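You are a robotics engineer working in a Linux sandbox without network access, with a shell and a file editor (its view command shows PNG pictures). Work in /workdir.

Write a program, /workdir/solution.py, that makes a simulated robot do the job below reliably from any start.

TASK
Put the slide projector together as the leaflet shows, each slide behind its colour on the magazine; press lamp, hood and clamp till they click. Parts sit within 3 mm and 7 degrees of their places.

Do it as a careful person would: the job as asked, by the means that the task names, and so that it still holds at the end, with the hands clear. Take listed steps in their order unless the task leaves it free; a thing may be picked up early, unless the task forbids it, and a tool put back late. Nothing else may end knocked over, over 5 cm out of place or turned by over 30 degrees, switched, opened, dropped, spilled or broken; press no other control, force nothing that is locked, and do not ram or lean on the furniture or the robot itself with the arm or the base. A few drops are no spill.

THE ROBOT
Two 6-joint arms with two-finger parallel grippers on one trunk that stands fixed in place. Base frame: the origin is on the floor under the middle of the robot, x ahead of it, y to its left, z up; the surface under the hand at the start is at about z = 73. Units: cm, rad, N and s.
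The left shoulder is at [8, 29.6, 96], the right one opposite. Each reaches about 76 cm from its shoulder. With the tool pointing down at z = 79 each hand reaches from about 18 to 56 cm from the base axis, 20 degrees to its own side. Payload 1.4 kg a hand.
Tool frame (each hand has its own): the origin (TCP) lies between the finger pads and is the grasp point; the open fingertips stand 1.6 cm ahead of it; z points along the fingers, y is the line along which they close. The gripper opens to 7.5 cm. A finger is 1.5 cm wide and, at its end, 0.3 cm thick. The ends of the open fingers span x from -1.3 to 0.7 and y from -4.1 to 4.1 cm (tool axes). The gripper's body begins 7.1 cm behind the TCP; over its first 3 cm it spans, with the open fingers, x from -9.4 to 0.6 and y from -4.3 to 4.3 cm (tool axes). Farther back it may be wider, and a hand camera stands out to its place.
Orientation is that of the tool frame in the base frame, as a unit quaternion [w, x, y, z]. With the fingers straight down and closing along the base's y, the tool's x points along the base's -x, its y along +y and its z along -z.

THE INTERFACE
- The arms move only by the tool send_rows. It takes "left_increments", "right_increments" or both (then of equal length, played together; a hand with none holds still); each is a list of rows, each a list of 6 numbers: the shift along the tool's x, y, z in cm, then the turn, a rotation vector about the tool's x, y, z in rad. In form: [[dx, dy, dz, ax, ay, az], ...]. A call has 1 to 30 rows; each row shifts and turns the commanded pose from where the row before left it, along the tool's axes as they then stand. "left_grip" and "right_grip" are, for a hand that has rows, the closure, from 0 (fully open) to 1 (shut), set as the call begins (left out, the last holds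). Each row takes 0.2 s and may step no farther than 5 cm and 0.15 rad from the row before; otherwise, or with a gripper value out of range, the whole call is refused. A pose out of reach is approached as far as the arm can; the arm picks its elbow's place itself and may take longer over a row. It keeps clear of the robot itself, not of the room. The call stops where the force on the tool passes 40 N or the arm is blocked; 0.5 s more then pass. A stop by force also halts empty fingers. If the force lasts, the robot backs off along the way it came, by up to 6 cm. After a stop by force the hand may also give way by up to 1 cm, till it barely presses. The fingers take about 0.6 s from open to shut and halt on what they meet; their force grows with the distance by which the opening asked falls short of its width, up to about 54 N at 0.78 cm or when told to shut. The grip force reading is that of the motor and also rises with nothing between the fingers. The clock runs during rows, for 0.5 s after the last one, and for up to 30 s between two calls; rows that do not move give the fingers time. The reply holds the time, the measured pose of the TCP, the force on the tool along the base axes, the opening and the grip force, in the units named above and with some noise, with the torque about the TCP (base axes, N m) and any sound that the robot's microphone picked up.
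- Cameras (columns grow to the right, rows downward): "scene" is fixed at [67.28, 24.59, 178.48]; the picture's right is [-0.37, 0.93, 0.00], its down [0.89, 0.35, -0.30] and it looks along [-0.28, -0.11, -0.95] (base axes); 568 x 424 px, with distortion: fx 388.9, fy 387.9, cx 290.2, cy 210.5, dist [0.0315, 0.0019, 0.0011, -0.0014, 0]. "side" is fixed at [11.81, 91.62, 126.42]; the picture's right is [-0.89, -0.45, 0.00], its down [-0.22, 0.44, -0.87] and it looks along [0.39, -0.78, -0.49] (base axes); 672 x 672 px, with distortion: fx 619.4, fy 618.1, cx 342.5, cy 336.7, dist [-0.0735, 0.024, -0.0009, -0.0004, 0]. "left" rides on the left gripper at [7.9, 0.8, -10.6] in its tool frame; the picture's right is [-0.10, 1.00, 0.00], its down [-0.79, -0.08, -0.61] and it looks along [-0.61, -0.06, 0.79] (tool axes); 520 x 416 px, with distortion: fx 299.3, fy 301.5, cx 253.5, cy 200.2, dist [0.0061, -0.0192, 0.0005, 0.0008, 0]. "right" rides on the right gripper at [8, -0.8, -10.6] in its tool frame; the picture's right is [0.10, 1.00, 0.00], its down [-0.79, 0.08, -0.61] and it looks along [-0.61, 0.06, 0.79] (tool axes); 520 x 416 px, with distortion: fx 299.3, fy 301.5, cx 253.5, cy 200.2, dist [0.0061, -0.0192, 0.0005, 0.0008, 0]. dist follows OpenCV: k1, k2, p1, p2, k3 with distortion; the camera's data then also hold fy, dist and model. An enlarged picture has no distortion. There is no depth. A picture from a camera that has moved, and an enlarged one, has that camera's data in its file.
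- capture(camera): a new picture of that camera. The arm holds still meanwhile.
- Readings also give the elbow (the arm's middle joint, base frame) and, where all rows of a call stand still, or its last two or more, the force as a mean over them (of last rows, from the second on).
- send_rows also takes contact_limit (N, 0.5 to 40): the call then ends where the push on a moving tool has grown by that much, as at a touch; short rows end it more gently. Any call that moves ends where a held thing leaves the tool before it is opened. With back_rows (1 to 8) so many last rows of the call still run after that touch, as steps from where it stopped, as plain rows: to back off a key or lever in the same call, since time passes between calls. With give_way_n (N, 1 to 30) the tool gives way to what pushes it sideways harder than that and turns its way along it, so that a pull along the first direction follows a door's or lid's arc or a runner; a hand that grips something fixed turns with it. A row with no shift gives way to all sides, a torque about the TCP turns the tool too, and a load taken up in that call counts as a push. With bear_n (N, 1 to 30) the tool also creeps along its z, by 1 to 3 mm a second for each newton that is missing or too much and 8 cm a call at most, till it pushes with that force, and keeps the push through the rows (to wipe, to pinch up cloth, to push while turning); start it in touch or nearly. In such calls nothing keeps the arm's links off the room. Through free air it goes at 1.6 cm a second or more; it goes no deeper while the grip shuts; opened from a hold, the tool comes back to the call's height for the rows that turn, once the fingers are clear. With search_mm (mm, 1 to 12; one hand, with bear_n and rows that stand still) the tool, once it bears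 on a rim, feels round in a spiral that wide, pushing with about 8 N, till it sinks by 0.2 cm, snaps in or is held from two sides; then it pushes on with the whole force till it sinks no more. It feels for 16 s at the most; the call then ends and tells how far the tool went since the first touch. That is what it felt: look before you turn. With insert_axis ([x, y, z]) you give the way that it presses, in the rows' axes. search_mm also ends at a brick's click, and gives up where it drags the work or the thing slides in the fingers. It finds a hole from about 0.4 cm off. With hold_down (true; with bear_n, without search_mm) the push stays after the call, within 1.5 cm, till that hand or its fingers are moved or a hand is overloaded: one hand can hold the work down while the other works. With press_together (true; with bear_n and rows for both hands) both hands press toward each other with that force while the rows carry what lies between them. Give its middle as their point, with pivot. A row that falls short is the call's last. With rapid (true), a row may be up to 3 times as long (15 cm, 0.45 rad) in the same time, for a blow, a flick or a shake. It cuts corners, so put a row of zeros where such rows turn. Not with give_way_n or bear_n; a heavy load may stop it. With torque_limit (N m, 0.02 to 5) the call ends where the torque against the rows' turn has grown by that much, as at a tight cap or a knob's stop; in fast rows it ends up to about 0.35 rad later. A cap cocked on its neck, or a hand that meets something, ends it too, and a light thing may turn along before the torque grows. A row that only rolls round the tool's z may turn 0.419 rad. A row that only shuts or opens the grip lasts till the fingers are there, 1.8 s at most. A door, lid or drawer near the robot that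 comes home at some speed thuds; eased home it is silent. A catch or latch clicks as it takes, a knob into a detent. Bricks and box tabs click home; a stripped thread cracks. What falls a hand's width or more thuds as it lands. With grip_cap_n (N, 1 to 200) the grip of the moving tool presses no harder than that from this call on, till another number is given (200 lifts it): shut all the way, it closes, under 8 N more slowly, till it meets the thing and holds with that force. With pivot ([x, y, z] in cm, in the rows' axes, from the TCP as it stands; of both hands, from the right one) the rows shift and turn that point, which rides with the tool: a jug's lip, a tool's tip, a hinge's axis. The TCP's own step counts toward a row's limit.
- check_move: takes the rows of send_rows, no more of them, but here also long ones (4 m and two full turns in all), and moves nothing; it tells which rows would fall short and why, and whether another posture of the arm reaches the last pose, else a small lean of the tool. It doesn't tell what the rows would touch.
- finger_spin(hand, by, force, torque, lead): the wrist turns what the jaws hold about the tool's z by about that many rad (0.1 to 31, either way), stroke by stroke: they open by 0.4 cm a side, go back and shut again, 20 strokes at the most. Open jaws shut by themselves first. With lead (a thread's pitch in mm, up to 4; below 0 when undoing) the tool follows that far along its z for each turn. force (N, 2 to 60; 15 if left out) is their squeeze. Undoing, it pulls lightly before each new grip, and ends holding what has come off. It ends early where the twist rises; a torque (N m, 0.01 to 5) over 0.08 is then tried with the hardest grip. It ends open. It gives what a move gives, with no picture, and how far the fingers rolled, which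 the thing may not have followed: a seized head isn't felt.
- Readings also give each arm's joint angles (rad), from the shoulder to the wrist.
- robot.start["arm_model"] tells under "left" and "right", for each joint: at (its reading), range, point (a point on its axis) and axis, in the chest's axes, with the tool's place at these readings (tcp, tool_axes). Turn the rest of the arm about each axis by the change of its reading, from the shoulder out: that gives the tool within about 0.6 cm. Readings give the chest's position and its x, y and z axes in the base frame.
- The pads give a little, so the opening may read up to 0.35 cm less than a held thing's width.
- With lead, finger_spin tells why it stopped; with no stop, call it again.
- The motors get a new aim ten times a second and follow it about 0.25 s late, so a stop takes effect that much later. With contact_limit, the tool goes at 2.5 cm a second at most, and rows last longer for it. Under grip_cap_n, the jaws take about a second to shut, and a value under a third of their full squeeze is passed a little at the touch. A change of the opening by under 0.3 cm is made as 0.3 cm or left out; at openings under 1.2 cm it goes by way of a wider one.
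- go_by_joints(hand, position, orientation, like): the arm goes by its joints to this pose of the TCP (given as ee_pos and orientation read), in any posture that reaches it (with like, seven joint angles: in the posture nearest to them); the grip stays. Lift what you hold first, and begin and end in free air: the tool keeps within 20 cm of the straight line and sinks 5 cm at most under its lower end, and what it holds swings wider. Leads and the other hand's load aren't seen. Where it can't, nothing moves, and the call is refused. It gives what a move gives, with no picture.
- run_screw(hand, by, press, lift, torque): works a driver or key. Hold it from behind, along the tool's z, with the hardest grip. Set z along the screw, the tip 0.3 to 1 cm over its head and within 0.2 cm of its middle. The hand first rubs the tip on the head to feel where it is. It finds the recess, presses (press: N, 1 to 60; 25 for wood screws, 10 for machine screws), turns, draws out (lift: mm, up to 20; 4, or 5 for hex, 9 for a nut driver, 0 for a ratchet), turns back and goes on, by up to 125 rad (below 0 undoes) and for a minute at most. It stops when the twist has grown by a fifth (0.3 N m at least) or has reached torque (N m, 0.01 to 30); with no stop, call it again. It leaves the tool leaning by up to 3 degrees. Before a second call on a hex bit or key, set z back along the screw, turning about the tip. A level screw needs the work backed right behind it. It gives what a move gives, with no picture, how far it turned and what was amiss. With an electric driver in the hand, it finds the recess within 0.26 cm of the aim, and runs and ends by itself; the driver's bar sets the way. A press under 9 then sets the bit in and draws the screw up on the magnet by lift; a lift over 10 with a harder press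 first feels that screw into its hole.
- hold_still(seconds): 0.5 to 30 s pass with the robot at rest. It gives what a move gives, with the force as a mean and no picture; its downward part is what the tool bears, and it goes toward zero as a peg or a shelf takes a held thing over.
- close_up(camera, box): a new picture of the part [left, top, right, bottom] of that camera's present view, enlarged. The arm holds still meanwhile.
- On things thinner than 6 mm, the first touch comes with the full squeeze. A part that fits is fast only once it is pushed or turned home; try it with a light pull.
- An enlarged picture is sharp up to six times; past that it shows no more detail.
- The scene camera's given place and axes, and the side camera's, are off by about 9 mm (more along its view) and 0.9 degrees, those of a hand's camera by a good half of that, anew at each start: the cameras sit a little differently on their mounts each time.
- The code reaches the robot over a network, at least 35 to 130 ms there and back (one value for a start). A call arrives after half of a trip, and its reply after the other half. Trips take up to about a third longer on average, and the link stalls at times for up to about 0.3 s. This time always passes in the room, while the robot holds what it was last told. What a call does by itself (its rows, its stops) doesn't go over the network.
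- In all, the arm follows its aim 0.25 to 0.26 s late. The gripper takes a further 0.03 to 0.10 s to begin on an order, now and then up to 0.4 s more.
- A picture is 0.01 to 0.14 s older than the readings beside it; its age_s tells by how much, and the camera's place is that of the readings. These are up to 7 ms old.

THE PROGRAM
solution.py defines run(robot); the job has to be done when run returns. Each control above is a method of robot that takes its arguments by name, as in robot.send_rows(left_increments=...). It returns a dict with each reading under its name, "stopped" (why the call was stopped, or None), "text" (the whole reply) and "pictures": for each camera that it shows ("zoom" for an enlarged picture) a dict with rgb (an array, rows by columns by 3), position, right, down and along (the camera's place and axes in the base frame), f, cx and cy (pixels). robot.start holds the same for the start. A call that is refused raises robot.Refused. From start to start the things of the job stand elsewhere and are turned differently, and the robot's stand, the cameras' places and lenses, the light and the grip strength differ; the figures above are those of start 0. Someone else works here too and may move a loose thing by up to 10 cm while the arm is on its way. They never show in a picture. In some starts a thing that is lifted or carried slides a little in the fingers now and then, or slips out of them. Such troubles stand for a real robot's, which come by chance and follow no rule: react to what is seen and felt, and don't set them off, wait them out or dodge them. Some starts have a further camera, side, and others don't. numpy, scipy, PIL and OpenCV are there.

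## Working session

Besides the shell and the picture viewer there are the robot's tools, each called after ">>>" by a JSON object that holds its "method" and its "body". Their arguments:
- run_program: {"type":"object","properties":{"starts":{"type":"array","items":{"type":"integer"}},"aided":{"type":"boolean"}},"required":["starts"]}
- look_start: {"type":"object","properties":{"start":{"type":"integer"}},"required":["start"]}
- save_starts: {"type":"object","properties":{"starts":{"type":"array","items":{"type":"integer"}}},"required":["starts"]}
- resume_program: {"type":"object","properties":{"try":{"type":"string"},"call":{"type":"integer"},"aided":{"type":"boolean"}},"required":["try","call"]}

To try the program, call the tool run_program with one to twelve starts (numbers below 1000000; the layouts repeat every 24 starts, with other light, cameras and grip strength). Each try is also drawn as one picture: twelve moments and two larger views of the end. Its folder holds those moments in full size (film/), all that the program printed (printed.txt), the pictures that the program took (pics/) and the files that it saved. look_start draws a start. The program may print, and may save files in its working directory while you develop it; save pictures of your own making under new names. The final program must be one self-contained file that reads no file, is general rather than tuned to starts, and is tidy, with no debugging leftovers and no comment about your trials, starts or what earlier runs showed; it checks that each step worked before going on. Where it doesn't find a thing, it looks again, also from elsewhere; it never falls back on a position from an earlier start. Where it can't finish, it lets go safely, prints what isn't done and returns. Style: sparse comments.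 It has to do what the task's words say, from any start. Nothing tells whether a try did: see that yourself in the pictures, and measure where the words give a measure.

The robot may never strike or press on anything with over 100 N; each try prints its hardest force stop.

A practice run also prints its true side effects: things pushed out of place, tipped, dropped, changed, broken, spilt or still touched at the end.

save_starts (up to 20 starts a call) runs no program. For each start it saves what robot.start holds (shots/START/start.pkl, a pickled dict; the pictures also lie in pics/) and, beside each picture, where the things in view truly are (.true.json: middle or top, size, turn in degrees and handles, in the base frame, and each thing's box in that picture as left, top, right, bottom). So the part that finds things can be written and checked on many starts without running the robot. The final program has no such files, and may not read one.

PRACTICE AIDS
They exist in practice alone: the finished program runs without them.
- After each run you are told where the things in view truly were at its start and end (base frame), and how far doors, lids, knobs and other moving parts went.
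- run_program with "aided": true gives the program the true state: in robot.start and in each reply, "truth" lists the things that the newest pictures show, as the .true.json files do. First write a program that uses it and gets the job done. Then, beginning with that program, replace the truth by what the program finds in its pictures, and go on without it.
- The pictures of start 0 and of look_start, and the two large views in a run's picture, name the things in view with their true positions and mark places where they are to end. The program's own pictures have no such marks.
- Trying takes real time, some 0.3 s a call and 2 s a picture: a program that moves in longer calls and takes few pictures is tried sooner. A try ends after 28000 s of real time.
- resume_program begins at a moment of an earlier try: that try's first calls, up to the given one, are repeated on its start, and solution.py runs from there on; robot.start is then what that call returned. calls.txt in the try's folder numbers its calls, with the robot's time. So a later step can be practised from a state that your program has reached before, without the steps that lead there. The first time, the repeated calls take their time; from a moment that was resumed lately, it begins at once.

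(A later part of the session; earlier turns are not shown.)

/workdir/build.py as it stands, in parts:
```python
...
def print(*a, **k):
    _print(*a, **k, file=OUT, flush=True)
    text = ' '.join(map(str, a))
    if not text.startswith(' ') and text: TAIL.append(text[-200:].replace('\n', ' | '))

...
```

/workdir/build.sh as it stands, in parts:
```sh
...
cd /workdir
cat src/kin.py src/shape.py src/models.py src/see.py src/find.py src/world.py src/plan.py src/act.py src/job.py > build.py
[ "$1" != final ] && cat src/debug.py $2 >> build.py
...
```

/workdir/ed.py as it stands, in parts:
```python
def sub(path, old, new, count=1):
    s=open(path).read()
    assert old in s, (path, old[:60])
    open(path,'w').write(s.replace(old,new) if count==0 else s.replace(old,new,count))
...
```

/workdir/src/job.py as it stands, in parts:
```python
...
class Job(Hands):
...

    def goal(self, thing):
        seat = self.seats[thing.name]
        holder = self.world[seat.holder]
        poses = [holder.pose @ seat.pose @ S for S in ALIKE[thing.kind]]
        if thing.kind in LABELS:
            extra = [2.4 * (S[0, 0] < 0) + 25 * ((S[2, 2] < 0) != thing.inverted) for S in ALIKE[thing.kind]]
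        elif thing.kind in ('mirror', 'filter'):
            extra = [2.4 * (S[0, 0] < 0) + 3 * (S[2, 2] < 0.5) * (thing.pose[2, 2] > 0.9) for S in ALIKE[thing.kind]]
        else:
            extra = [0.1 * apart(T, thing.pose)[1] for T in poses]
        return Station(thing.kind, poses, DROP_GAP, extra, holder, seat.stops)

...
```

>>> {"method": "run_program", "body": {"starts": [342,347,356,366,371,373,380,383,390,395]}}

```text
start 342: the program ran to its end; ended at 1553 s after 688 calls; force stops 0; side effects: none; picture: runs/066_start342/film.png
truly, at the start (base frame, cm): slide projector middle [54.8, 7.5, 77.8], turned 162.0 degrees; lamp mirror middle [43.4, 43.1, 76.3], turned -93.0 degrees; condenser middle [57.4, 35.5, 76.3], turned 164.0 degrees; heat filter middle [42.5, 28.1, 76.3], turned -93.0 degrees; condenser middle [54.1, 48.8, 73.8], turned 87.0 degrees; projection lens middle [64.4, -18.4, 76.3], turned -90.0 degrees; slide magazine middle [56.0, -22.1, 75.1], turned -103.0 degrees; green slide middle [44.4, -22.5, 76.3], turned -90.0 degrees; red slide middle [44.4, -13.5, 76.3], turned -90.0 degrees; white slide middle [44.5, -31.5, 76.3], turned -90.0 degrees; blue slide middle [44.5, -25.5, 76.3], turned -90.0 degrees; yellow slide middle [44.4, -19.5, 76.3], turned -90.0 degrees; purple slide middle [44.5, -28.5, 76.3], turned -90.0 degrees; orange slide middle [44.4, -16.5, 76.3], turned -90.0 degrees; projector lamp middle [58.1, 24.7, 74.9], turned 71.0 degrees; lamp hood middle [66.7, 36.9, 78.1], turned -125.0 degrees
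truly, at the end (base frame, cm): slide projector middle [47.3, 5.6, 77.8], turned 163.0 degrees; lamp mirror middle [56.6, -1.5, 79.3], turned 163.0 degrees; condenser middle [50.8, 0.3, 79.3], turned 163.0 degrees; heat filter middle [48.7, 0.9, 79.3], turned 163.0 degrees; condenser middle [46.6, 1.5, 79.3], turned 163.0 degrees; projection lens middle [37.6, 4.4, 79.3], turned 163.0 degrees; slide magazine middle [47.0, 10.7, 77.3], turned 162.0 degrees; green slide middle [52.0, 9.1, 78.9], turned -18.0 degrees; red slide middle [50.6, 9.5, 78.9], turned 162.0 degrees; white slide middle [49.1, 10.0, 78.9], turned 162.0 degrees; blue slide middle [47.7, 10.5, 78.9], turned 162.0 degrees; yellow slide middle [46.3, 10.9, 78.9], turned 162.0 degrees; purple slide middle [44.8, 11.4, 78.9], turned 162.0 degrees; orange slide middle [43.4, 11.8, 78.9], turned 163.0 degrees; projector lamp middle [53.8, -0.7, 79.0], turned 90.0 degrees; lamp hood middle [51.6, 0.0, 80.3], turned 163.0 degrees
The projector is put together.
cpu 162 calls 688

start 347: the program ran to its end; ended at 1226 s after 594 calls; force stops 0; side effects: none; picture: runs/066_start347/film.png
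truly, at the start (base frame, cm): slide projector middle [51.0, 4.7, 77.8], turned 174.0 degrees; lamp mirror middle [38.7, 38.9, 76.3], turned -92.0 degrees; condenser middle [48.3, 32.3, 76.3], turned -74.0 degrees; heat filter middle [38.3, 23.9, 76.3], turned -92.0 degrees; condenser middle [47.0, 37.6, 76.3], turned -113.0 degrees; projection lens middle [57.5, -23.3, 76.3], turned -91.0 degrees; slide magazine middle [47.4, -27.4, 75.1], turned -91.0 degrees; green slide middle [37.4, -26.9, 76.3], turned -91.0 degrees; red slide middle [37.6, -17.9, 76.3], turned -91.0 degrees; white slide middle [37.3, -35.9, 76.3], turned -91.0 degrees; blue slide middle [37.4, -29.9, 76.3], turned -91.0 degrees; yellow slide middle [37.5, -23.9, 76.3], turned -91.0 degrees; purple slide middle [37.3, -32.9, 76.3], turned -91.0 degrees; orange slide middle [37.5, -20.9, 76.3], turned -91.0 degrees; projector lamp middle [50.4, 22.4, 74.9], turned 106.0 degrees; lamp hood middle [64.5, 30.7, 78.1], turned 163.0 degrees
truly, at the end (base frame, cm): slide projector middle [43.7, 3.8, 77.8], turned 174.0 degrees; lamp mirror middle [54.2, -1.2, 79.3], turned 175.0 degrees; condenser middle [43.9, -0.2, 79.3], turned -5.0 degrees; heat filter middle [46.1, -0.5, 79.3], turned 175.0 degrees; condenser middle [48.3, -0.6, 79.3], turned 174.0 degrees; projection lens middle [34.3, 0.7, 79.3], turned 174.0 degrees; slide magazine middle [42.4, 8.8, 77.3], turned 174.0 degrees; green slide middle [47.6, 8.2, 78.9], turned 174.0 degrees; red slide middle [46.2, 8.4, 78.9], turned 174.0 degrees; white slide middle [44.7, 8.6, 78.9], turned 174.0 degrees; blue slide middle [43.2, 8.7, 78.9], turned 174.0 degrees; yellow slide middle [41.7, 8.9, 78.9], turned 174.0 degrees; purple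 slide middle [40.2, 9.1, 78.9], turned 174.0 degrees; orange slide middle [38.7, 9.2, 78.9], turned 174.0 degrees; projector lamp middle [51.4, -0.9, 79.0], turned -165.0 degrees; lamp hood middle [49.1, -0.7, 80.3], turned 175.0 degrees
The projector is put together.
cpu 97 calls 594

start 356: the program ran to its end; ended at 1526 s after 706 calls; force stops 0; side effects: none; picture: runs/066_start356/film.png
truly, at the start (base frame, cm): slide projector middle [54.2, 0.0, 77.8], turned 161.0 degrees; lamp mirror middle [44.0, 37.5, 76.3], turned -90.0 degrees; condenser middle [59.4, 41.7, 75.5], turned 93.0 degrees; heat filter middle [44.0, 22.5, 76.3], turned -90.0 degrees; condenser middle [51.7, 33.3, 76.3], turned -123.0 degrees; projection lens middle [63.9, -24.1, 76.3], turned -90.0 degrees; slide magazine middle [54.0, -28.3, 75.1], turned -90.0 degrees; green slide middle [44.0, -28.0, 76.3], turned -90.0 degrees; red slide middle [44.0, -19.0, 76.3], turned -90.0 degrees; white slide middle [44.0, -37.0, 76.3], turned -90.0 degrees; blue slide middle [44.0, -31.0, 76.3], turned -90.0 degrees; yellow slide middle [44.0, -25.0, 76.3], turned -90.0 degrees; purple slide middle [44.0, -34.0, 76.3], turned -90.0 degrees; orange slide middle [44.0, -22.0, 76.3], turned -90.0 degrees; projector lamp middle [57.1, 15.9, 74.1], turned 150.0 degrees; lamp hood middle [64.3, 23.4, 78.1], turned -160.0 degrees
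truly, at the end (base frame, cm): slide projector middle [48.5, -2.1, 77.8], turned 157.0 degrees; lamp mirror middle [57.1, -10.1, 79.3], turned 157.0 degrees; condenser middle [47.5, -6.1, 79.3], turned 157.0 degrees; heat filter middle [49.5, -6.9, 79.3], turned 157.0 degrees; condenser middle [51.6, -7.7, 79.3], turned 157.0 degrees; projection lens middle [38.8, -2.3, 79.3], turned 157.0 degrees; slide magazine middle [48.8, 3.0, 77.3], turned 157.0 degrees; green slide middle [53.7, 1.0, 78.9], turned 157.0 degrees; red slide middle [52.3, 1.5, 78.9], turned 157.0 degrees; white slide middle [50.9, 2.1, 78.9], turned 157.0 degrees; blue slide middle [49.6, 2.7, 78.9], turned 157.0 degrees; yellow slide middle [48.1, 3.3, 78.9], turned 157.0 degrees; purple slide middle [46.7, 3.8, 78.9], turned 157.0 degrees; orange slide middle [45.4, 4.4, 78.9], turned 157.0 degrees; projector lamp middle [54.4, -9.0, 79.0], turned 150.0 degrees; lamp hood middle [52.3, -8.1, 80.3], turned 157.0 degrees
shove clamp F=5.5 [ 71.3 -24.4  74.8] to [ 67.3 -33.   74.8] by 19
found clamp[ 70.5 -24.9  75. ] missing []
The projector is put together.
cpu 144 calls 706

start 366: the program ran to its end; ended at 1588 s after 719 calls; force stops 0; side effects: none; picture: runs/066_start366/film.png
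truly, at the start (base frame, cm): slide projector middle [54.8, 7.5, 77.8], turned 162.0 degrees; lamp mirror middle [43.4, 43.1, 76.3], turned -93.0 degrees; condenser middle [57.4, 35.5, 76.3], turned 164.0 degrees; heat filter middle [42.5, 28.1, 76.3], turned -93.0 degrees; condenser middle [54.1, 48.8, 73.8], turned 87.0 degrees; projection lens middle [64.4, -18.4, 76.3], turned -90.0 degrees; slide magazine middle [56.0, -22.1, 75.1], turned -103.0 degrees; green slide middle [44.4, -22.5, 76.3], turned -90.0 degrees; red slide middle [44.4, -13.5, 76.3], turned -90.0 degrees; white slide middle [44.5, -31.5, 76.3], turned -90.0 degrees; blue slide middle [44.5, -25.5, 76.3], turned -90.0 degrees; yellow slide middle [44.4, -19.5, 76.3], turned -90.0 degrees; purple slide middle [44.5, -28.5, 76.3], turned -90.0 degrees; orange slide middle [44.4, -16.5, 76.3], turned -90.0 degrees; projector lamp middle [58.1, 24.7, 74.9], turned 71.0 degrees; lamp hood middle [66.7, 36.9, 78.1], turned -125.0 degrees
truly, at the end (base frame, cm): slide projector middle [48.1, 5.9, 77.8], turned 161.0 degrees; lamp mirror middle [57.2, -1.5, 79.3], turned 161.0 degrees; condenser middle [51.6, 0.5, 79.3], turned 161.0 degrees; heat filter middle [49.5, 1.1, 79.3], turned 161.0 degrees; condenser middle [47.4, 1.9, 79.3], turned 161.0 degrees; projection lens middle [38.4, 5.0, 79.3], turned 161.0 degrees; slide magazine middle [48.0, 10.9, 77.3], turned 161.0 degrees; green slide middle [53.0, 9.2, 78.9], turned -19.0 degrees; red slide middle [51.5, 9.7, 78.9], turned 161.0 degrees; white slide middle [50.2, 10.2, 78.9], turned -19.0 degrees; blue slide middle [48.7, 10.7, 78.9], turned -19.0 degrees; yellow slide middle [47.3, 11.1, 78.9], turned 161.0 degrees; purple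 slide middle [45.9, 11.7, 78.9], turned -19.0 degrees; orange slide middle [44.5, 12.1, 78.9], turned 161.0 degrees; projector lamp middle [54.5, -0.5, 79.0], turned -141.0 degrees; lamp hood middle [52.3, 0.2, 80.3], turned 161.0 degrees
the lamp has moved
The projector is put together.
cpu 148 calls 719

start 371: the program ran to its end; ended at 1364 s after 657 calls; force stops 0; side effects: none; picture: runs/066_start371/film.png
truly, at the start (base frame, cm): slide projector middle [51.0, 4.7, 77.8], turned 174.0 degrees; lamp mirror middle [38.7, 38.9, 76.3], turned -92.0 degrees; condenser middle [48.3, 32.3, 76.3], turned -74.0 degrees; heat filter middle [38.3, 23.9, 76.3], turned -92.0 degrees; condenser middle [47.0, 37.6, 76.3], turned -113.0 degrees; projection lens middle [57.5, -23.3, 76.3], turned -91.0 degrees; slide magazine middle [47.4, -27.4, 75.1], turned -91.0 degrees; green slide middle [37.4, -26.9, 76.3], turned -91.0 degrees; red slide middle [37.6, -17.9, 76.3], turned -91.0 degrees; white slide middle [37.3, -35.9, 76.3], turned -91.0 degrees; blue slide middle [37.4, -29.9, 76.3], turned -91.0 degrees; yellow slide middle [37.5, -23.9, 76.3], turned -91.0 degrees; purple slide middle [37.3, -32.9, 76.3], turned -91.0 degrees; orange slide middle [37.5, -20.9, 76.3], turned -91.0 degrees; projector lamp middle [50.4, 22.4, 74.9], turned 106.0 degrees; lamp hood middle [64.5, 30.7, 78.1], turned 163.0 degrees
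truly, at the end (base frame, cm): slide projector middle [44.7, 6.2, 77.8], turned 175.0 degrees; lamp mirror middle [55.2, 1.2, 79.3], turned 175.0 degrees; condenser middle [45.0, 2.1, 79.3], turned -5.0 degrees; heat filter middle [47.1, 1.9, 79.3], turned 175.0 degrees; condenser middle [49.3, 1.8, 79.3], turned 175.0 degrees; projection lens middle [35.5, 3.0, 79.3], turned 175.0 degrees; slide magazine middle [43.4, 11.1, 77.3], turned 175.0 degrees; green slide middle [48.7, 10.6, 78.9], turned 175.0 degrees; red slide middle [47.2, 10.7, 78.9], turned 175.0 degrees; white slide middle [45.7, 10.9, 78.9], turned 175.0 degrees; blue slide middle [44.2, 11.0, 78.9], turned 175.0 degrees; yellow slide middle [42.7, 11.2, 78.9], turned 175.0 degrees; purple slide middle [41.2, 11.3, 78.9], turned 174.0 degrees; orange slide middle [39.7, 11.5, 78.9], turned 175.0 degrees; projector lamp middle [52.4, 1.4, 79.0], turned -156.0 degrees; lamp hood middle [50.1, 1.6, 80.3], turned 175.0 degrees
the hood slipped out of the fingers
found hood[62.9 29.9 78.1] missing []
the right arm was stopped: stopped in row 5 (right hand): the held thing left the tool; the commanded pose is now the measured one
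found magazine[ 46.2 -28.6  75.2] missing []
The projector is put together.
cpu 115 calls 657

start 373: the program ran to its end; ended at 1377 s after 653 calls; force stops 0; side effects: none; picture: runs/066_start373/film.png
truly, at the start (base frame, cm): slide projector middle [54.8, 0.6, 77.8], turned 24.0 degrees; lamp mirror middle [44.0, 37.5, 76.3], turned -90.0 degrees; condenser middle [46.3, 40.4, 76.3], turned -93.0 degrees; heat filter middle [44.0, 22.5, 76.3], turned -90.0 degrees; condenser middle [49.5, 31.8, 76.3], turned -103.0 degrees; projection lens middle [64.5, -10.1, 75.2], turned -7.0 degrees; slide magazine middle [54.0, -28.3, 75.1], turned -90.0 degrees; green slide middle [44.0, -28.0, 76.3], turned -90.0 degrees; red slide middle [44.0, -19.0, 76.3], turned -90.0 degrees; white slide middle [44.0, -37.0, 76.3], turned -90.0 degrees; blue slide middle [44.0, -31.0, 76.3], turned -90.0 degrees; yellow slide middle [44.0, -25.0, 76.3], turned -90.0 degrees; purple slide middle [44.0, -34.0, 76.3], turned -90.0 degrees; orange slide middle [44.0, -22.0, 76.3], turned -90.0 degrees; projector lamp middle [58.5, 14.4, 74.1], turned -31.0 degrees; lamp hood middle [65.7, 23.1, 78.1], turned 2.0 degrees
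truly, at the end (base frame, cm): slide projector middle [48.6, -2.8, 77.8], turned 22.0 degrees; lamp mirror middle [37.0, -3.2, 79.3], turned 21.0 degrees; condenser middle [46.6, 0.7, 79.3], turned -158.0 degrees; heat filter middle [44.6, -0.1, 79.3], turned 22.0 degrees; condenser middle [42.6, -1.0, 79.3], turned -158.0 degrees; projection lens middle [55.6, 4.2, 79.3], turned 21.0 degrees; slide magazine middle [52.0, -6.7, 77.3], turned 22.0 degrees; green slide middle [47.1, -8.6, 78.9], turned 22.0 degrees; red slide middle [48.5, -8.1, 78.9], turned 22.0 degrees; white slide middle [49.9, -7.5, 78.9], turned 22.0 degrees; blue slide middle [51.3, -7.0, 78.9], turned 21.0 degrees; yellow slide middle [52.6, -6.4, 78.9], turned 22.0 degrees; purple slide middle [54.0, -5.9, 78.9], turned 22.0 degrees; orange slide middle [55.5, -5.4, 78.9], turned 22.0 degrees; projector lamp middle [39.6, -2.1, 79.0], turned -20.0 degrees; lamp hood middle [41.8, -1.2, 80.3], turned 22.0 degrees
the condenser 2 slipped out of the fingers
found condenser 2[45.8 40.9 75.6] missing []
the clamp is not where it was
The projector is put together.
cpu 141 calls 653

start 380: the program ran to its end; ended at 1559 s after 699 calls; force stops 0; side effects: none; picture: runs/066_start380/film.png
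truly, at the start (base frame, cm): slide projector middle [54.2, 0.0, 77.8], turned 161.0 degrees; lamp mirror middle [44.0, 37.5, 76.3], turned -90.0 degrees; condenser middle [59.4, 41.7, 75.5], turned 93.0 degrees; heat filter middle [44.0, 22.5, 76.3], turned -90.0 degrees; condenser middle [51.7, 33.3, 76.3], turned -123.0 degrees; projection lens middle [63.9, -24.1, 76.3], turned -90.0 degrees; slide magazine middle [54.0, -28.3, 75.1], turned -90.0 degrees; green slide middle [44.0, -28.0, 76.3], turned -90.0 degrees; red slide middle [44.0, -19.0, 76.3], turned -90.0 degrees; white slide middle [44.0, -37.0, 76.3], turned -90.0 degrees; blue slide middle [44.0, -31.0, 76.3], turned -90.0 degrees; yellow slide middle [44.0, -25.0, 76.3], turned -90.0 degrees; purple slide middle [44.0, -34.0, 76.3], turned -90.0 degrees; orange slide middle [44.0, -22.0, 76.3], turned -90.0 degrees; projector lamp middle [57.1, 15.9, 74.1], turned 150.0 degrees; lamp hood middle [64.3, 23.4, 78.1], turned -160.0 degrees
truly, at the end (base frame, cm): slide projector middle [49.8, -3.8, 77.8], turned 157.0 degrees; lamp mirror middle [58.4, -11.8, 79.3], turned 157.0 degrees; condenser middle [48.8, -7.7, 79.3], turned 157.0 degrees; heat filter middle [50.8, -8.6, 79.3], turned 157.0 degrees; condenser middle [52.9, -9.5, 79.3], turned 156.0 degrees; projection lens middle [40.1, -4.0, 79.3], turned 157.0 degrees; slide magazine middle [50.0, 1.2, 77.3], turned 157.0 degrees; green slide middle [54.9, -0.8, 78.9], turned 157.0 degrees; red slide middle [53.5, -0.2, 78.9], turned 157.0 degrees; white slide middle [52.1, 0.4, 78.9], turned -23.0 degrees; blue slide middle [50.7, 0.9, 78.9], turned 157.0 degrees; yellow slide middle [49.3, 1.6, 78.9], turned 157.0 degrees; purple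 slide middle [48.0, 2.1, 78.9], turned 157.0 degrees; orange slide middle [46.5, 2.7, 78.9], turned 157.0 degrees; projector lamp middle [55.7, -10.7, 79.0], turned 150.0 degrees; lamp hood middle [53.6, -9.8, 80.3], turned 157.0 degrees
shove clamp F=5.5 [ 70.9 -24.2  74.7] to [ 66.9 -32.9  74.7] by 19
found clamp[ 70.2 -26.3  74.8] missing []
The projector is put together.
cpu 163 calls 699

start 383: the program ran to its end; ended at 1403 s after 653 calls; force stops 0; side effects: none; picture: runs/066_start383/film.png
truly, at the start (base frame, cm): slide projector middle [55.0, 11.4, 77.8], turned -172.0 degrees; lamp mirror middle [44.7, 46.3, 76.3], turned -93.0 degrees; condenser middle [58.1, 37.1, 76.3], turned -164.0 degrees; heat filter middle [43.9, 31.3, 76.3], turned -93.0 degrees; condenser middle [53.9, 48.8, 76.3], turned 53.0 degrees; projection lens middle [64.2, -12.5, 76.3], turned -92.0 degrees; slide magazine middle [54.1, -16.4, 75.1], turned -92.0 degrees; green slide middle [44.1, -15.7, 76.3], turned -92.0 degrees; red slide middle [44.5, -6.7, 76.3], turned -92.0 degrees; white slide middle [43.8, -24.7, 76.3], turned -92.0 degrees; blue slide middle [44.0, -18.7, 76.3], turned -92.0 degrees; yellow slide middle [44.3, -12.7, 76.3], turned -92.0 degrees; purple slide middle [43.9, -21.7, 76.3], turned -92.0 degrees; orange slide middle [44.4, -9.7, 76.3], turned -92.0 degrees; projector lamp middle [54.1, 33.3, 76.8], turned -93.0 degrees; lamp hood middle [66.4, 38.0, 78.1], turned 93.0 degrees
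truly, at the end (base frame, cm): slide projector middle [50.0, 14.8, 77.8], turned -166.0 degrees; lamp mirror middle [61.7, 13.7, 79.3], turned -165.0 degrees; condenser middle [55.8, 12.2, 79.3], turned -166.0 degrees; heat filter middle [53.7, 11.7, 79.3], turned -166.0 degrees; condenser middle [51.6, 11.1, 79.3], turned 14.0 degrees; projection lens middle [42.4, 8.8, 79.3], turned -166.0 degrees; slide magazine middle [47.1, 19.0, 77.3], turned -166.0 degrees; green slide middle [52.2, 20.3, 78.9], turned -166.0 degrees; red slide middle [50.7, 20.0, 78.9], turned -166.0 degrees; white slide middle [49.3, 19.6, 78.9], turned -166.0 degrees; blue slide middle [47.8, 19.2, 78.9], turned -166.0 degrees; yellow slide middle [46.4, 18.8, 78.9], turned -166.0 degrees; purple slide middle [44.9, 18.5, 78.9], turned -166.0 degrees; orange slide middle [43.4, 18.1, 78.9], turned -166.0 degrees; projector lamp middle [58.8, 13.0, 79.0], turned -119.0 degrees; lamp hood middle [56.6, 12.4, 80.3], turned -166.0 degrees
The projector is put together.
cpu 144 calls 653

start 390: the program ran to its end; ended at 1667 s after 742 calls; force stops 0; side effects: none; picture: runs/066_start390/film.png
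truly, at the start (base frame, cm): slide projector middle [54.8, 7.5, 77.8], turned 162.0 degrees; lamp mirror middle [43.4, 43.1, 76.3], turned -93.0 degrees; condenser middle [57.4, 35.5, 76.3], turned 164.0 degrees; heat filter middle [42.5, 28.1, 76.3], turned -93.0 degrees; condenser middle [54.1, 48.8, 73.8], turned 87.0 degrees; projection lens middle [64.4, -18.4, 76.3], turned -90.0 degrees; slide magazine middle [56.0, -22.1, 75.1], turned -103.0 degrees; green slide middle [44.4, -22.5, 76.3], turned -90.0 degrees; red slide middle [44.4, -13.5, 76.3], turned -90.0 degrees; white slide middle [44.5, -31.5, 76.3], turned -90.0 degrees; blue slide middle [44.5, -25.5, 76.3], turned -90.0 degrees; yellow slide middle [44.4, -19.5, 76.3], turned -90.0 degrees; purple slide middle [44.5, -28.5, 76.3], turned -90.0 degrees; orange slide middle [44.4, -16.5, 76.3], turned -90.0 degrees; projector lamp middle [58.1, 24.7, 74.9], turned 71.0 degrees; lamp hood middle [66.7, 36.9, 78.1], turned -125.0 degrees
truly, at the end (base frame, cm): slide projector middle [47.6, 4.6, 77.8], turned 163.0 degrees; lamp mirror middle [56.9, -2.4, 79.3], turned 163.0 degrees; condenser middle [51.2, -0.6, 79.3], turned 163.0 degrees; heat filter middle [49.1, 0.0, 79.3], turned 163.0 degrees; condenser middle [47.1, 0.7, 79.3], turned 163.0 degrees; projection lens middle [37.8, 3.5, 79.3], turned 163.0 degrees; slide magazine middle [47.3, 9.7, 77.3], turned 163.0 degrees; green slide middle [52.4, 8.1, 78.9], turned -17.0 degrees; red slide middle [51.0, 8.5, 78.9], turned 163.0 degrees; white slide middle [49.5, 9.0, 78.9], turned 163.0 degrees; blue slide middle [48.1, 9.4, 78.9], turned 163.0 degrees; yellow slide middle [46.6, 9.9, 78.9], turned 163.0 degrees; purple slide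 middle [45.2, 10.3, 78.9], turned 163.0 degrees; orange slide middle [43.8, 10.8, 78.9], turned 162.0 degrees; projector lamp middle [54.2, -1.6, 79.0], turned -48.0 degrees; lamp hood middle [52.0, -0.9, 80.3], turned 163.0 degrees
The projector is put together.
cpu 160 calls 742

start 395: the program ran to its end; ended at 1252 s after 599 calls; force stops 0; side effects: none; picture: runs/066_start395/film.png
truly, at the start (base frame, cm): slide projector middle [51.0, 4.7, 77.8], turned 174.0 degrees; lamp mirror middle [38.7, 38.9, 76.3], turned -92.0 degrees; condenser middle [48.3, 32.3, 76.3], turned -74.0 degrees; heat filter middle [38.3, 23.9, 76.3], turned -92.0 degrees; condenser middle [47.0, 37.6, 76.3], turned -113.0 degrees; projection lens middle [57.5, -23.3, 76.3], turned -91.0 degrees; slide magazine middle [47.4, -27.4, 75.1], turned -91.0 degrees; green slide middle [37.4, -26.9, 76.3], turned -91.0 degrees; red slide middle [37.6, -17.9, 76.3], turned -91.0 degrees; white slide middle [37.3, -35.9, 76.3], turned -91.0 degrees; blue slide middle [37.4, -29.9, 76.3], turned -91.0 degrees; yellow slide middle [37.5, -23.9, 76.3], turned -91.0 degrees; purple slide middle [37.3, -32.9, 76.3], turned -91.0 degrees; orange slide middle [37.5, -20.9, 76.3], turned -91.0 degrees; projector lamp middle [50.4, 22.4, 74.9], turned 106.0 degrees; lamp hood middle [64.5, 30.7, 78.1], turned 163.0 degrees
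truly, at the end (base frame, cm): slide projector middle [43.9, 6.5, 77.8], turned 176.0 degrees; lamp mirror middle [54.6, 1.8, 79.3], turned 176.0 degrees; condenser middle [48.6, 2.2, 79.3], turned -4.0 degrees; heat filter middle [46.4, 2.3, 79.3], turned 176.0 degrees; condenser middle [44.2, 2.5, 79.3], turned 176.0 degrees; projection lens middle [34.7, 3.2, 79.3], turned 176.0 degrees; slide magazine middle [42.5, 11.5, 77.3], turned 176.0 degrees; green slide middle [47.7, 11.2, 78.9], turned 176.0 degrees; red slide middle [46.3, 11.2, 78.9], turned 176.0 degrees; white slide middle [44.7, 11.4, 78.9], turned 176.0 degrees; blue slide middle [43.3, 11.5, 78.9], turned 176.0 degrees; yellow slide middle [41.8, 11.5, 78.9], turned 176.0 degrees; purple slide middle [40.3, 11.7, 78.9], turned 176.0 degrees; orange slide middle [38.8, 11.8, 78.9], turned 176.0 degrees; projector lamp middle [51.7, 2.0, 79.0], turned -153.0 degrees; lamp hood middle [49.4, 2.1, 80.3], turned 176.0 degrees
The projector is put together.
cpu 98 calls 599
```

```bash
cd /workdir; cat > t95.py <<'E'
import glob,re,sys
from collections import defaultdict
LAB=('red','orange','yellow','green','blue','purple','white')
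st=defaultdict(list)
for f in sorted(glob.glob('runs/06[0156]*/trace.txt')):
    T=open(f).read()
    parts=re.split(r'\n == ',T)
    line=[]
    for p in parts[1:]:
        n=p.split(' (call')[0]
        if n in LAB and 'plan_place' in p:
            pk=re.findall(r'plan_pick (\w) g=\d+ w=([\d.]+) cost=([\d.]+) skew=\S+ tilts (\d+)>(\d+)',p)[-1]
            seg=p.split('set_in (call')[-1].split('open_and_leave')[0]
            feels=seg.count('feel left'); bears=seg.count('bear [')
            st[float(pk[1])>1].append((feels,bears))
            line.append(f'{n[:3]}:{pk[0]}w{float(pk[1]):.0f}c{float(pk[2]):.1f}t{pk[4]}f{feels}b{bears}')
    if '066' in f: print(f[5:-10],*line)
from collections import Counter
for k,v in st.items(): print('edge' if k else 'face',len(v),sorted(Counter(v).items()))
E
python t95.py
```

```text
066_start342 gre:Rw0c2.4t38f2b0 red:Lw0c0.3t37f2b0 whi:Rw5c2.7t38f1b1 blu:Rw5c2.6t45f2b0 yel:Lw0c1.5t52f2b0 pur:Rw5c2.1t38f1b1 ora:Lw0c0.5t45f2b0
066_start347 gre:Rw5c1.6t37f2b0 red:Rw5c1.9t37f2b0 whi:Rw5c2.2t22f2b0 blu:Rw5c1.8t37f2b0 yel:Rw5c1.9t37f2b0 pur:Rw5c1.8t30f2b0 ora:Rw5c2.0t38f2b0
066_start356 gre:Rw5c2.0t37f2b0 red:Rw5c1.9t45f2b0 whi:Rw5c2.4t30f1b1 blu:Rw5c2.0t37f3b1 yel:Rw5c1.9t45f2b0 pur:Rw5c1.7t15f2b0 ora:Rw5c1.7t15f2b0
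066_start366 gre:Rw0c2.5t38f1b1 red:Lw0c0.5t30f2b0 whi:Rw0c2.9t38f5b5 blu:Rw0c2.8t30f4b4 yel:Lw0c1.2t52f2b0 pur:Rw0c2.4t30f3b1 ora:Lw0c0.9t45f2b0
066_start371 gre:Rw5c1.9t38f2b0 red:Lw0c1.4t37f2b0 whi:Rw5c2.7t30f2b0 blu:Rw5c2.0t38f2b0 yel:Rw5c1.9t45f2b0 pur:Rw5c2.2t30f2b0 ora:Rw5c1.8t38f2b0
066_start373 gre:Rw0c0.1t0f2b0 red:Rw0c0.5t7f2b0 whi:Rw0c0.5t15f2b0 blu:Rw5c1.4t15f2b0 yel:Rw5c1.7t23f2b0 pur:Rw5c1.5t23f2b0 ora:Rw5c1.9t23f1b1
066_start380 gre:Rw5c2.0t37f2b0 red:Rw5c1.9t45f1b1 whi:Rw0c2.6t30f2b0 blu:Rw5c1.9t37f2b0 yel:Rw5c2.0t37f1b1 pur:Rw5c1.9t15f1b1 ora:Rw5c1.8t15f1b1
066_start383 gre:Lw0c0.3t37f2b0 red:Lw0c0.4t22f2b0 whi:Rw5c2.6t53f1b1 blu:Lw0c1.2t52f2b1 yel:Lw0c0.3t30f2b0 pur:Rw5c2.0t45f1b1 ora:Lw0c0.4t22f3b0
066_start390 gre:Rw0c2.4t38f2b0 red:Lw0c0.3t37f2b0 whi:Rw5c2.6t37f2b0 blu:Rw5c2.3t45f2b0 yel:Rw5c2.3t45f1b1 pur:Rw5c2.0t30f2b0 ora:Lw0c0.7t45f10b8
066_start395 gre:Rw5c1.8t38f1b1 red:Rw5c1.9t45f2b0 whi:Rw5c3.5t30f2b0 blu:Rw5c1.8t38f2b0 yel:Rw5c1.9t45f2b0 pur:Rw5c1.9t30f2b0 ora:Rw5c1.8t38f2b0
face 206 [((1, 0), 1), ((1, 1), 12), ((2, 0), 109), ((2, 1), 11), ((2, 2), 1), ((3, 0), 65), ((3, 1), 2), ((3, 2), 1), ((3, 3), 1), ((4, 4), 1), ((5, 5), 1), ((10, 8), 1)]
edge 68 [((1, 1), 15), ((2, 0), 52), ((3, 1), 1)]
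```

```bash
cd /workdir && awk '/== orange/{f=1} f' runs/066_start390/trace.txt | sed -n 14,110p | cut -c1-210
```

```text
    #657 t=1478.8 l n=18 [39.75, -18.22, 82.85] F[-0.6, 0.3, 0.9] op=1.19/0.1 
    @658 l   slide tra 0.61/900/c2 d=0.15,0.1;   hood 0.81/272/c0 d=0.01,0.0;   projector 0.57/200/c2 d=0.02,0.0;  *orange 0.54/84/c0 d=0.01,0.2
    #659 t=1483.7 l n=20 [40.75, -18.23, 80.12] F[0.3, 0.8, 0.4] op=1.19/0.0 
    #660 t=1485.4 l n=2 [40.76, -18.26, 80.11] F[0.2, 0.1, 0.6] op=0.24/32.8 
    #661 t=1486.6 l n=3 [40.68, -18.09, 81.63] F[0.4, 0.1, -0.3] op=0.24/33.0 
    #663 t=1489.0 l n=8 [40.77, -17.85, 90.11] F[-1.6, 1.0, -0.6] op=0.24/33.7 
    @664 l   hood 0.84/455/c0 d=0.08,0.1;   slide tra 0.72/267/c2 d=0.06,0.0;   projector 0.55/199/c6 d=0.09,0.1;  *orange 0.58/84/c0 d=0.00,0.4
  plan_place L g=0 w=0.24 cost=0.35 skew=0 tilts 0>45  0.2s
  set_in (call 664)
    #665 t=1496.2 l n=30 [44.23, 12.91, 89.42] F[0.4, 0.3, 0.0] op=0.24/33.5 
    #666 t=1497.0 l n=1 [44.17, 12.88, 89.31] F[0.1, 0.0, 0.4] op=0.24/33.5 
  post_witness (call 666)
    #667 t=1502.3 r n=22 [29.76, -14.14, 104.59] F[-0.7, -0.2, -0.3] op=7.51/0.1 
  witness ok
    @668 l   projector 0.44/155/c2 d=0.26,0.3;   hood 0.62/264/c2 d=0.10,0.1;   magazine 0.60/257/c1 d=0.06,0.1;   slide tra? 0.48/49/c0 d=0.00,0.0;  *orange 0.69/92/c3 d=0.01,0.1
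    @669 r   optics tr 0.51/534/c0 d=0.18,0.1;   magazine 0.51/292/c0 d=0.01,0.0;   projector 0.52/117/c0 d=0.03,0.0;   hood 0.50/78/c1 d=0.02,0.0;  *orange 0.63/208/c6 d=0.01,0.4
    #670 t=1504.8 l n=5 [44.13, 12.78, 84.78] F[0.5, 0.1, -0.4] op=0.24/33.3 
    #671 t=1508.5 l n=15 [44.09, 12.88, 83.56] F[2.6, -0.7, -0.2] op=0.24/33.4 
    @672 l   magazine 0.62/570/c1 d=0.10,0.1;   projector 0.54/271/c0 d=0.03,0.0;   hood 0.68/163/c1 d=0.01,0.0;  *orange 0.58/93/c4 d=0.01,0.1
    @673 r   optics tr 0.50/374/c0 d=0.03,0.0;   projector 0.53/236/c0 d=0.02,0.0;   magazine 0.45/235/c1 d=0.03,0.0;   hood 0.53/116/c1 d=0.02,0.0;  *orange 0.61/206/c7 d=0.01,0.1
    #674 t=1512.7 l n=14 [44.06, 12.67, 83.46] F[0.6, -0.6, -0.8] op=0.24/33.1 
    #675 t=1516.1 l n=14 [44.12, 12.6, 82.3] F[-0.3, 0.7, 1.7] op=0.24/32.9 
    feel left [ 0.02 -0.08  0.38]
    #676 t=1519.5 l n=14 [44.06, 12.65, 82.11] F[0.7, 0.1, 2.9] op=0.24/32.7 
    bear [-0.04 -0.03 -0.21] [-0.3  0.4 -0. ]
    #677 t=1522.8 l n=13 [44.04, 12.49, 81.78] F[0.5, -0.1, 1.9] op=0.24/33.7 
    feel left [-0.05 -0.19  0.89]
    #678 t=1526.2 l n=14 [43.98, 12.59, 81.71] F[0.1, 0.4, 2.6] op=0.24/32.9 
    bear [-0.13 -0.08 -0.14] [-0.6  0.4 -0. ]
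    #679 t=1529.4 l n=13 [44.04, 12.42, 81.35] F[-1.6, 0.4, 2.7] op=0.24/33.3 
    feel left [-0.07 -0.25  0.85]
    #680 t=1532.8 l n=14 [44.03, 12.59, 81.32] F[0.2, 0.5, 4.2] op=0.24/33.3 
    bear [-0.08 -0.08 -0.08] [-0.7  0.3  0. ]
    #681 t=1536.0 l n=13 [44.08, 12.48, 81.31] F[-1.1, 1.2, 2.8] op=0.24/33.3 
    feel left [-0.03 -0.19  0.85]
    #682 t=1539.4 l n=14 [44.06, 12.56, 81.29] F[0.8, 0.0, 3.9] op=0.24/33.5 
    bear [-0.06 -0.11 -0.08] [-0.7  0.7  0.1]
    #683 t=1543.8 l n=19 [44.09, 12.64, 83.57] F[0.1, -0.5, -0.7] op=0.24/33.6 
    @684 l   magazine 0.61/571/c1 d=0.16,0.2;   projector 0.52/268/c0 d=0.03,0.0;   hood 0.69/162/c1 d=0.01,0.0;  *orange 0.57/91/c3 d=0.00,0.1
    @685 r   optics tr 0.51/372/c0 d=0.03,0.0;   projector 0.52/239/c0 d=0.01,0.0;   magazine 0.49/225/c0 d=0.02,0.0;   hood 0.47/119/c1 d=0.02,0.0;  *orange 0.63/207/c7 d=0.01,0.0
    #686 t=1548.1 l n=14 [44.13, 12.61, 82.17] F[0.2, 0.1, 1.2] op=0.24/33.1 
    feel left [ 0.07 -0.08  0.28]
    #687 t=1550.7 l n=10 [44.08, 12.51, 81.85] F[-0.9, 0.3, 2.0] op=0.24/33.4 
    feel left [ 0.02 -0.17  0.9 ]
    #688 t=1554.1 l n=14 [44.07, 12.68, 81.76] F[1.4, -0.1, 2.8] op=0.24/33.2 
    bear [ 0.   -0.01 -0.12] [-0.6  0.3  0.1]
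    #689 t=1557.3 l n=13 [44.1, 12.45, 81.32] F[-0.7, 1.1, 4.3] op=0.24/33.0 
    feel left [ 0.03 -0.23  0.77]
    #690 t=1560.7 l n=14 [44.04, 12.62, 81.3] F[1.1, -0.2, 4.1] op=0.24/33.5 
    bear [-0.04 -0.06 -0.08] [-0.6  0.4  0.1]
    #691 t=1563.9 l n=13 [44.07, 12.46, 81.3] F[-0.6, 1.8, 3.0] op=0.24/33.5 
    feel left [-0.   -0.22  0.86]
    #692 t=1567.3 l n=14 [44.06, 12.54, 81.3] F[0.8, 0.4, 4.2] op=0.24/33.5 
    bear [-0.03 -0.14 -0.08] [-0.6  0.2  0. ]
    #693 t=1571.8 l n=19 [44.08, 12.73, 83.6] F[0.0, 0.2, 0.1] op=0.24/33.2 
    @694 l   magazine 0.62/572/c1 d=0.15,0.2;   projector 0.52/267/c0 d=0.03,0.0;   hood 0.67/166/c2 d=0.01,0.0;  *orange 0.60/92/c2 d=0.35,4.9
    @695 r   optics tr 0.50/372/c0 d=0.01,0.0;   projector 0.53/240/c0 d=0.01,0.0;   magazine 0.43/250/c1 d=0.02,0.0;   hood 0.45/119/c1 d=0.02,0.0;  *orange 0.61/206/c2 d=0.05,1.5
  post_witness (call 695)
    #696 t=1576.4 r n=14 [26.03, 0.23, 99.44] F[0.8, -0.8, -0.7] op=7.51/0.0 
  witness ok
    @697 l   magazine 0.63/562/c0 d=0.02,0.0;   projector 0.52/275/c0 d=0.01,0.0;   hood 0.66/164/c1 d=0.01,0.0;  *orange 0.62/88/c5 d=0.11,0.3
    @698 r   projector 0.57/427/c0 d=0.15,0.2;   magazine 0.51/309/c1 d=0.04,0.0;   optics tr 0.56/94/c1 d=0.07,0.1;   hood 0.72/54/c0 d=0.02,0.1;  *orange 0.63/249/c2 d=0.45,0.6
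    #699 t=1581.4 l n=17 [44.05, 12.82, 82.09] F[-0.2, 0.3, 0.0] op=0.24/32.4 
    feel left [ 0.05 -0.03  0.  ]
    #700 t=1584.2 l n=11 [44.05, 12.79, 81.45] F[-1.0, 0.9, 0.9] op=0.24/31.9 
    feel left [ 0.06 -0.06  0.62]
    #701 t=1587.6 l n=14 [44.02, 12.87, 81.38] F[0.8, 0.8, 2.9] op=0.24/32.5 
    bear [ 0.03  0.02 -0.09] [-0.1  0.3 -0.2]
  open_and_leave (call 701)
    #702 t=1588.8 l n=3 [44.05, 12.91, 81.51] F[-0.3, 1.1, -0.1] op=0.24/32.3 
    #703 t=1590.0 l n=2 [44.05, 12.95, 81.46] F[-0.8, -0.6, 0.2] op=0.85/0.0 
    #704 t=1593.7 l n=15 [44.41, 13.68, 82.95] F[-2.6, -0.6, 0.2] op=0.85/0.0 
    #705 t=1595.1 l n=4 [44.75, 14.88, 85.61] F[0.9, -0.2, -0.9] op=0.85/0.1 
    @706 l   magazine 0.61/604/c1 d=0.13,0.2;   projector 0.51/263/c0 d=0.02,0.0;   hood 0.67/197/c2 d=0.03,0.1;  *orange 0.59/73/c0 d=0.03,0.9
    @707 r   projector 0.58/408/c1 d=0.04,0.0;   magazine 0.54/297/c1 d=0.04,0.0;   optics tr 0.57/108/c1 d=0.05,0.1;   hood 0.68/47/c0 d=0.01,0.0;  *orange 0.69/178/c1 d=0.06,0.4
  in_seat True [0.04 0.02 0.51] [4.48 0.04 2.86]
 == hood (call 707, t=1595.1)
    @708 l   magazine 0.63/589/c0 d=0.01,0.0;   projector 0.48/258/c1 d=0.02,0.0;   slide tra 0.53/88/c0 d=0.02,0.0;  *hood 0.79/599/c1 d=0.01,0.0
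    @709 r   projector 0.56/290/c1 d=0.02,0.0;   slide tra 0.46/372/c2 d=0.05,0.0;   magazine 0.54/209/c1 d=0.01,0.0;  *hood 0.65/237/c1 d=0.02,0.0
  in_seat True [0.1  0.01 0.36] [-5.81  4.05  2.99]
 == lens (call 709, t=1595.1)
    @710 l   magazine 0.56/535/c1 d=0.01,0.0;   projector 0.44/216/c0 d=0.00,0.0;   hood 0.62/143/c0 d=0.00,0.0;  *lens 0.66/202/c0 d=0.04,0.1
    #711 t=1603.8 l n=28 [13.51, 61.74, 101.46] F[0.4, 1.2, 0.6] op=0.85/0.0 
    #712 t=1606.2 r n=9 [32.12, 6.08, 87.09] F[-0.8, -0.6, 0.1] op=7.51/0.0 
    @713 r   projector 0.57/287/c1 d=0.18,0.2;   magazine 0.55/255/c1 d=0.03,0.1;   slide tra 0.62/131/c2 d=0.12,0.1;   hood 0.67/127/c3 d=0.04,0.0;  *lens 0.50/248/c2 d=0.04,0.0
  in_seat True [0.01 0.04 0.74] [8.99 3.99 6.26]
 == clamp (call 713, t=1606.2)
    @714 r   projector 0.62/258/c0 d=0.01,0.0;   magazine 0.53/227/c2 d=0.02,0.0;   hood 0.68/150/c3 d=0.02,0.0;   slide tra 0.60/91/c1 d=0.03,0.1;  *clamp 0.66/150/c2 d=0.07,0.3
    #715 t=1611.2 r n=16 [36.86, 0.77, 88.99] F[0.5, 1.0, -1.2] op=7.51/0.0 
    @716 r   projector 0.42/525/c1 d=0.18,0.2;   magazine 0.46/269/c0 d=0.02,0.0;   hood 0.53/111/c3 d=0.02,0.1;  *clamp 0.61/132/c1 d=0.04,0.1
  in_seat True [0.01 0.01 1.04] [8.39 3.98 5.31]
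 == magazine (call 716, t=1611.2)
    @717 r   projector 0.45/311/c1 d=0.02,0.0;   optics tr 0.55/291/c0 d=0.05,0.1;   hood 0.66/249/c2 d=0.02,0.1;  *magazine 0.46/225/c0 d=0.01,0.0
    #718 t=1618.2 r n=26 [14.13, -59.92, 101.05] F[-1.2, 0.6, -1.4] op=7.51/0.1 
    #719 t=1624.2 l n=27 [47.8, 15.27, 84.92] F[0.4, 0.5, -0.5] op=7.51/0.1 
    @720 l   projector 0.46/352/c1 d=0.20,0.2;   hood 0.71/211/c0 d=0.02,0.0;   slide tra 0.53/72/c0 d=0.03,0.1;  *magazine 0.64/636/c0 d=0.02,0.0
  in_seat True [0.02 0.03 0.45] [ 0.99 -4.83  3.03]
```

```bash
cd /workdir && export OMP_NUM_THREADS=1 OPENBLAS_NUM_THREADS=1 && python - <<'E'
from ed import *
sub('src/job.py',"extra = [2.4 * (S[0, 0] < 0) + 25 *","extra = [3.5 * (S[0, 0] < 0) + 25 *")
sub('src/job.py',"extra = [2.4 * (S[0, 0] < 0) + 3 *","extra = [3.5 * (S[0, 0] < 0) + 3 *")
sub('src/job.py','''    def goal(self, thing):
''','''    def goal(self, thing):
        """A part's seat as a station; plates are best kept upright and facing the way they came."""
''')
E
cat chk.py; ./build.sh final && python chk.py; (timeout 560 python t79.py 101 102 103 104 105 106 107 108 109 110 111 112 > v/a.txt 2>&1 &); timeout 560 python t79.py 113 114 115 116 117 118 119 120 121 122 123 124; sleep 3; cat v/a.txt
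```

```text
# static check for undefined names in build.py
import ast, builtins, sys
src=open('/workdir/build.py').read(); tree=ast.parse(src); defined=set(dir(builtins))
for n in ast.walk(tree):
    if isinstance(n,(ast.FunctionDef,ast.ClassDef)): defined.add(n.name)
    elif isinstance(n,ast.Name) and not isinstance(n.ctx,ast.Load): defined.add(n.id)
    elif isinstance(n,ast.arg): defined.add(n.arg)
    elif isinstance(n,ast.alias): defined.add((n.asname or n.name).split('.')[0])
    elif isinstance(n,ast.ExceptHandler) and n.name: defined.add(n.name)
used={n.id for n in ast.walk(tree) if isinstance(n,ast.Name) and isinstance(n.ctx,ast.Load)}
print('undefined',used-defined)
attrs={n.attr for n in ast.walk(tree) if isinstance(n,ast.Attribute)}
top={n.name for n in ast.walk(tree) if isinstance(n,(ast.FunctionDef,ast.ClassDef))}|{t.id for n in tree.body if isinstance(n,ast.Assign) for t in ast.walk(n) if isinstance(t,ast.Name) and isinstance(t.ctx,ast.Store)}|{(n.asname or n.name) for n in ast.walk(tree) if isinstance(n,ast.alias)}
print('unused',top-used-attrs-{'__init__','run'})
2733 solution.py
undefined set()
unused {'__getitem__'}
113 (17)  18s
114 (18)  clam:r8,r4,r0, 39s
115 (19)  26s
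116 (20)  28s
117 (21)  clam:r10,r7,r4,r1, 40s
118 (22)  lens:drag4N9,r2, 27s
119 (23)  clam:r11,l4,l1, 44s
120 (0)  blue:r1!,l0, 24s
121 (1)  clam:r8,r4,r1, 27s
122 (2)  19s
123 (3)  clam:r9,r4,r1, 30s
124 (4)  clam:r12,r10,r5,r1, 42s
101 (5)  25s
102 (6)  lamp:l5,l5,l2, 52s
103 (7)  clam:r11,r5,r2, 29s
104 (8)  14s
105 (9)  16s
106 (10)  28s
107 (11)  20s
108 (12)  17s
109 (13)  clam:r15,l7,r5,l1, 78s
110 (14)  lens:r7,r3!,r3, clam:r11,r6,r2, 31s
111 (15)  17s
112 (16)  21s
```

```bash
cd /workdir && rm -rf src_067 && cp -r src src_067 && cp solution.py solution_067.py; grep -c "development only" solution.py
```

```text
0
```

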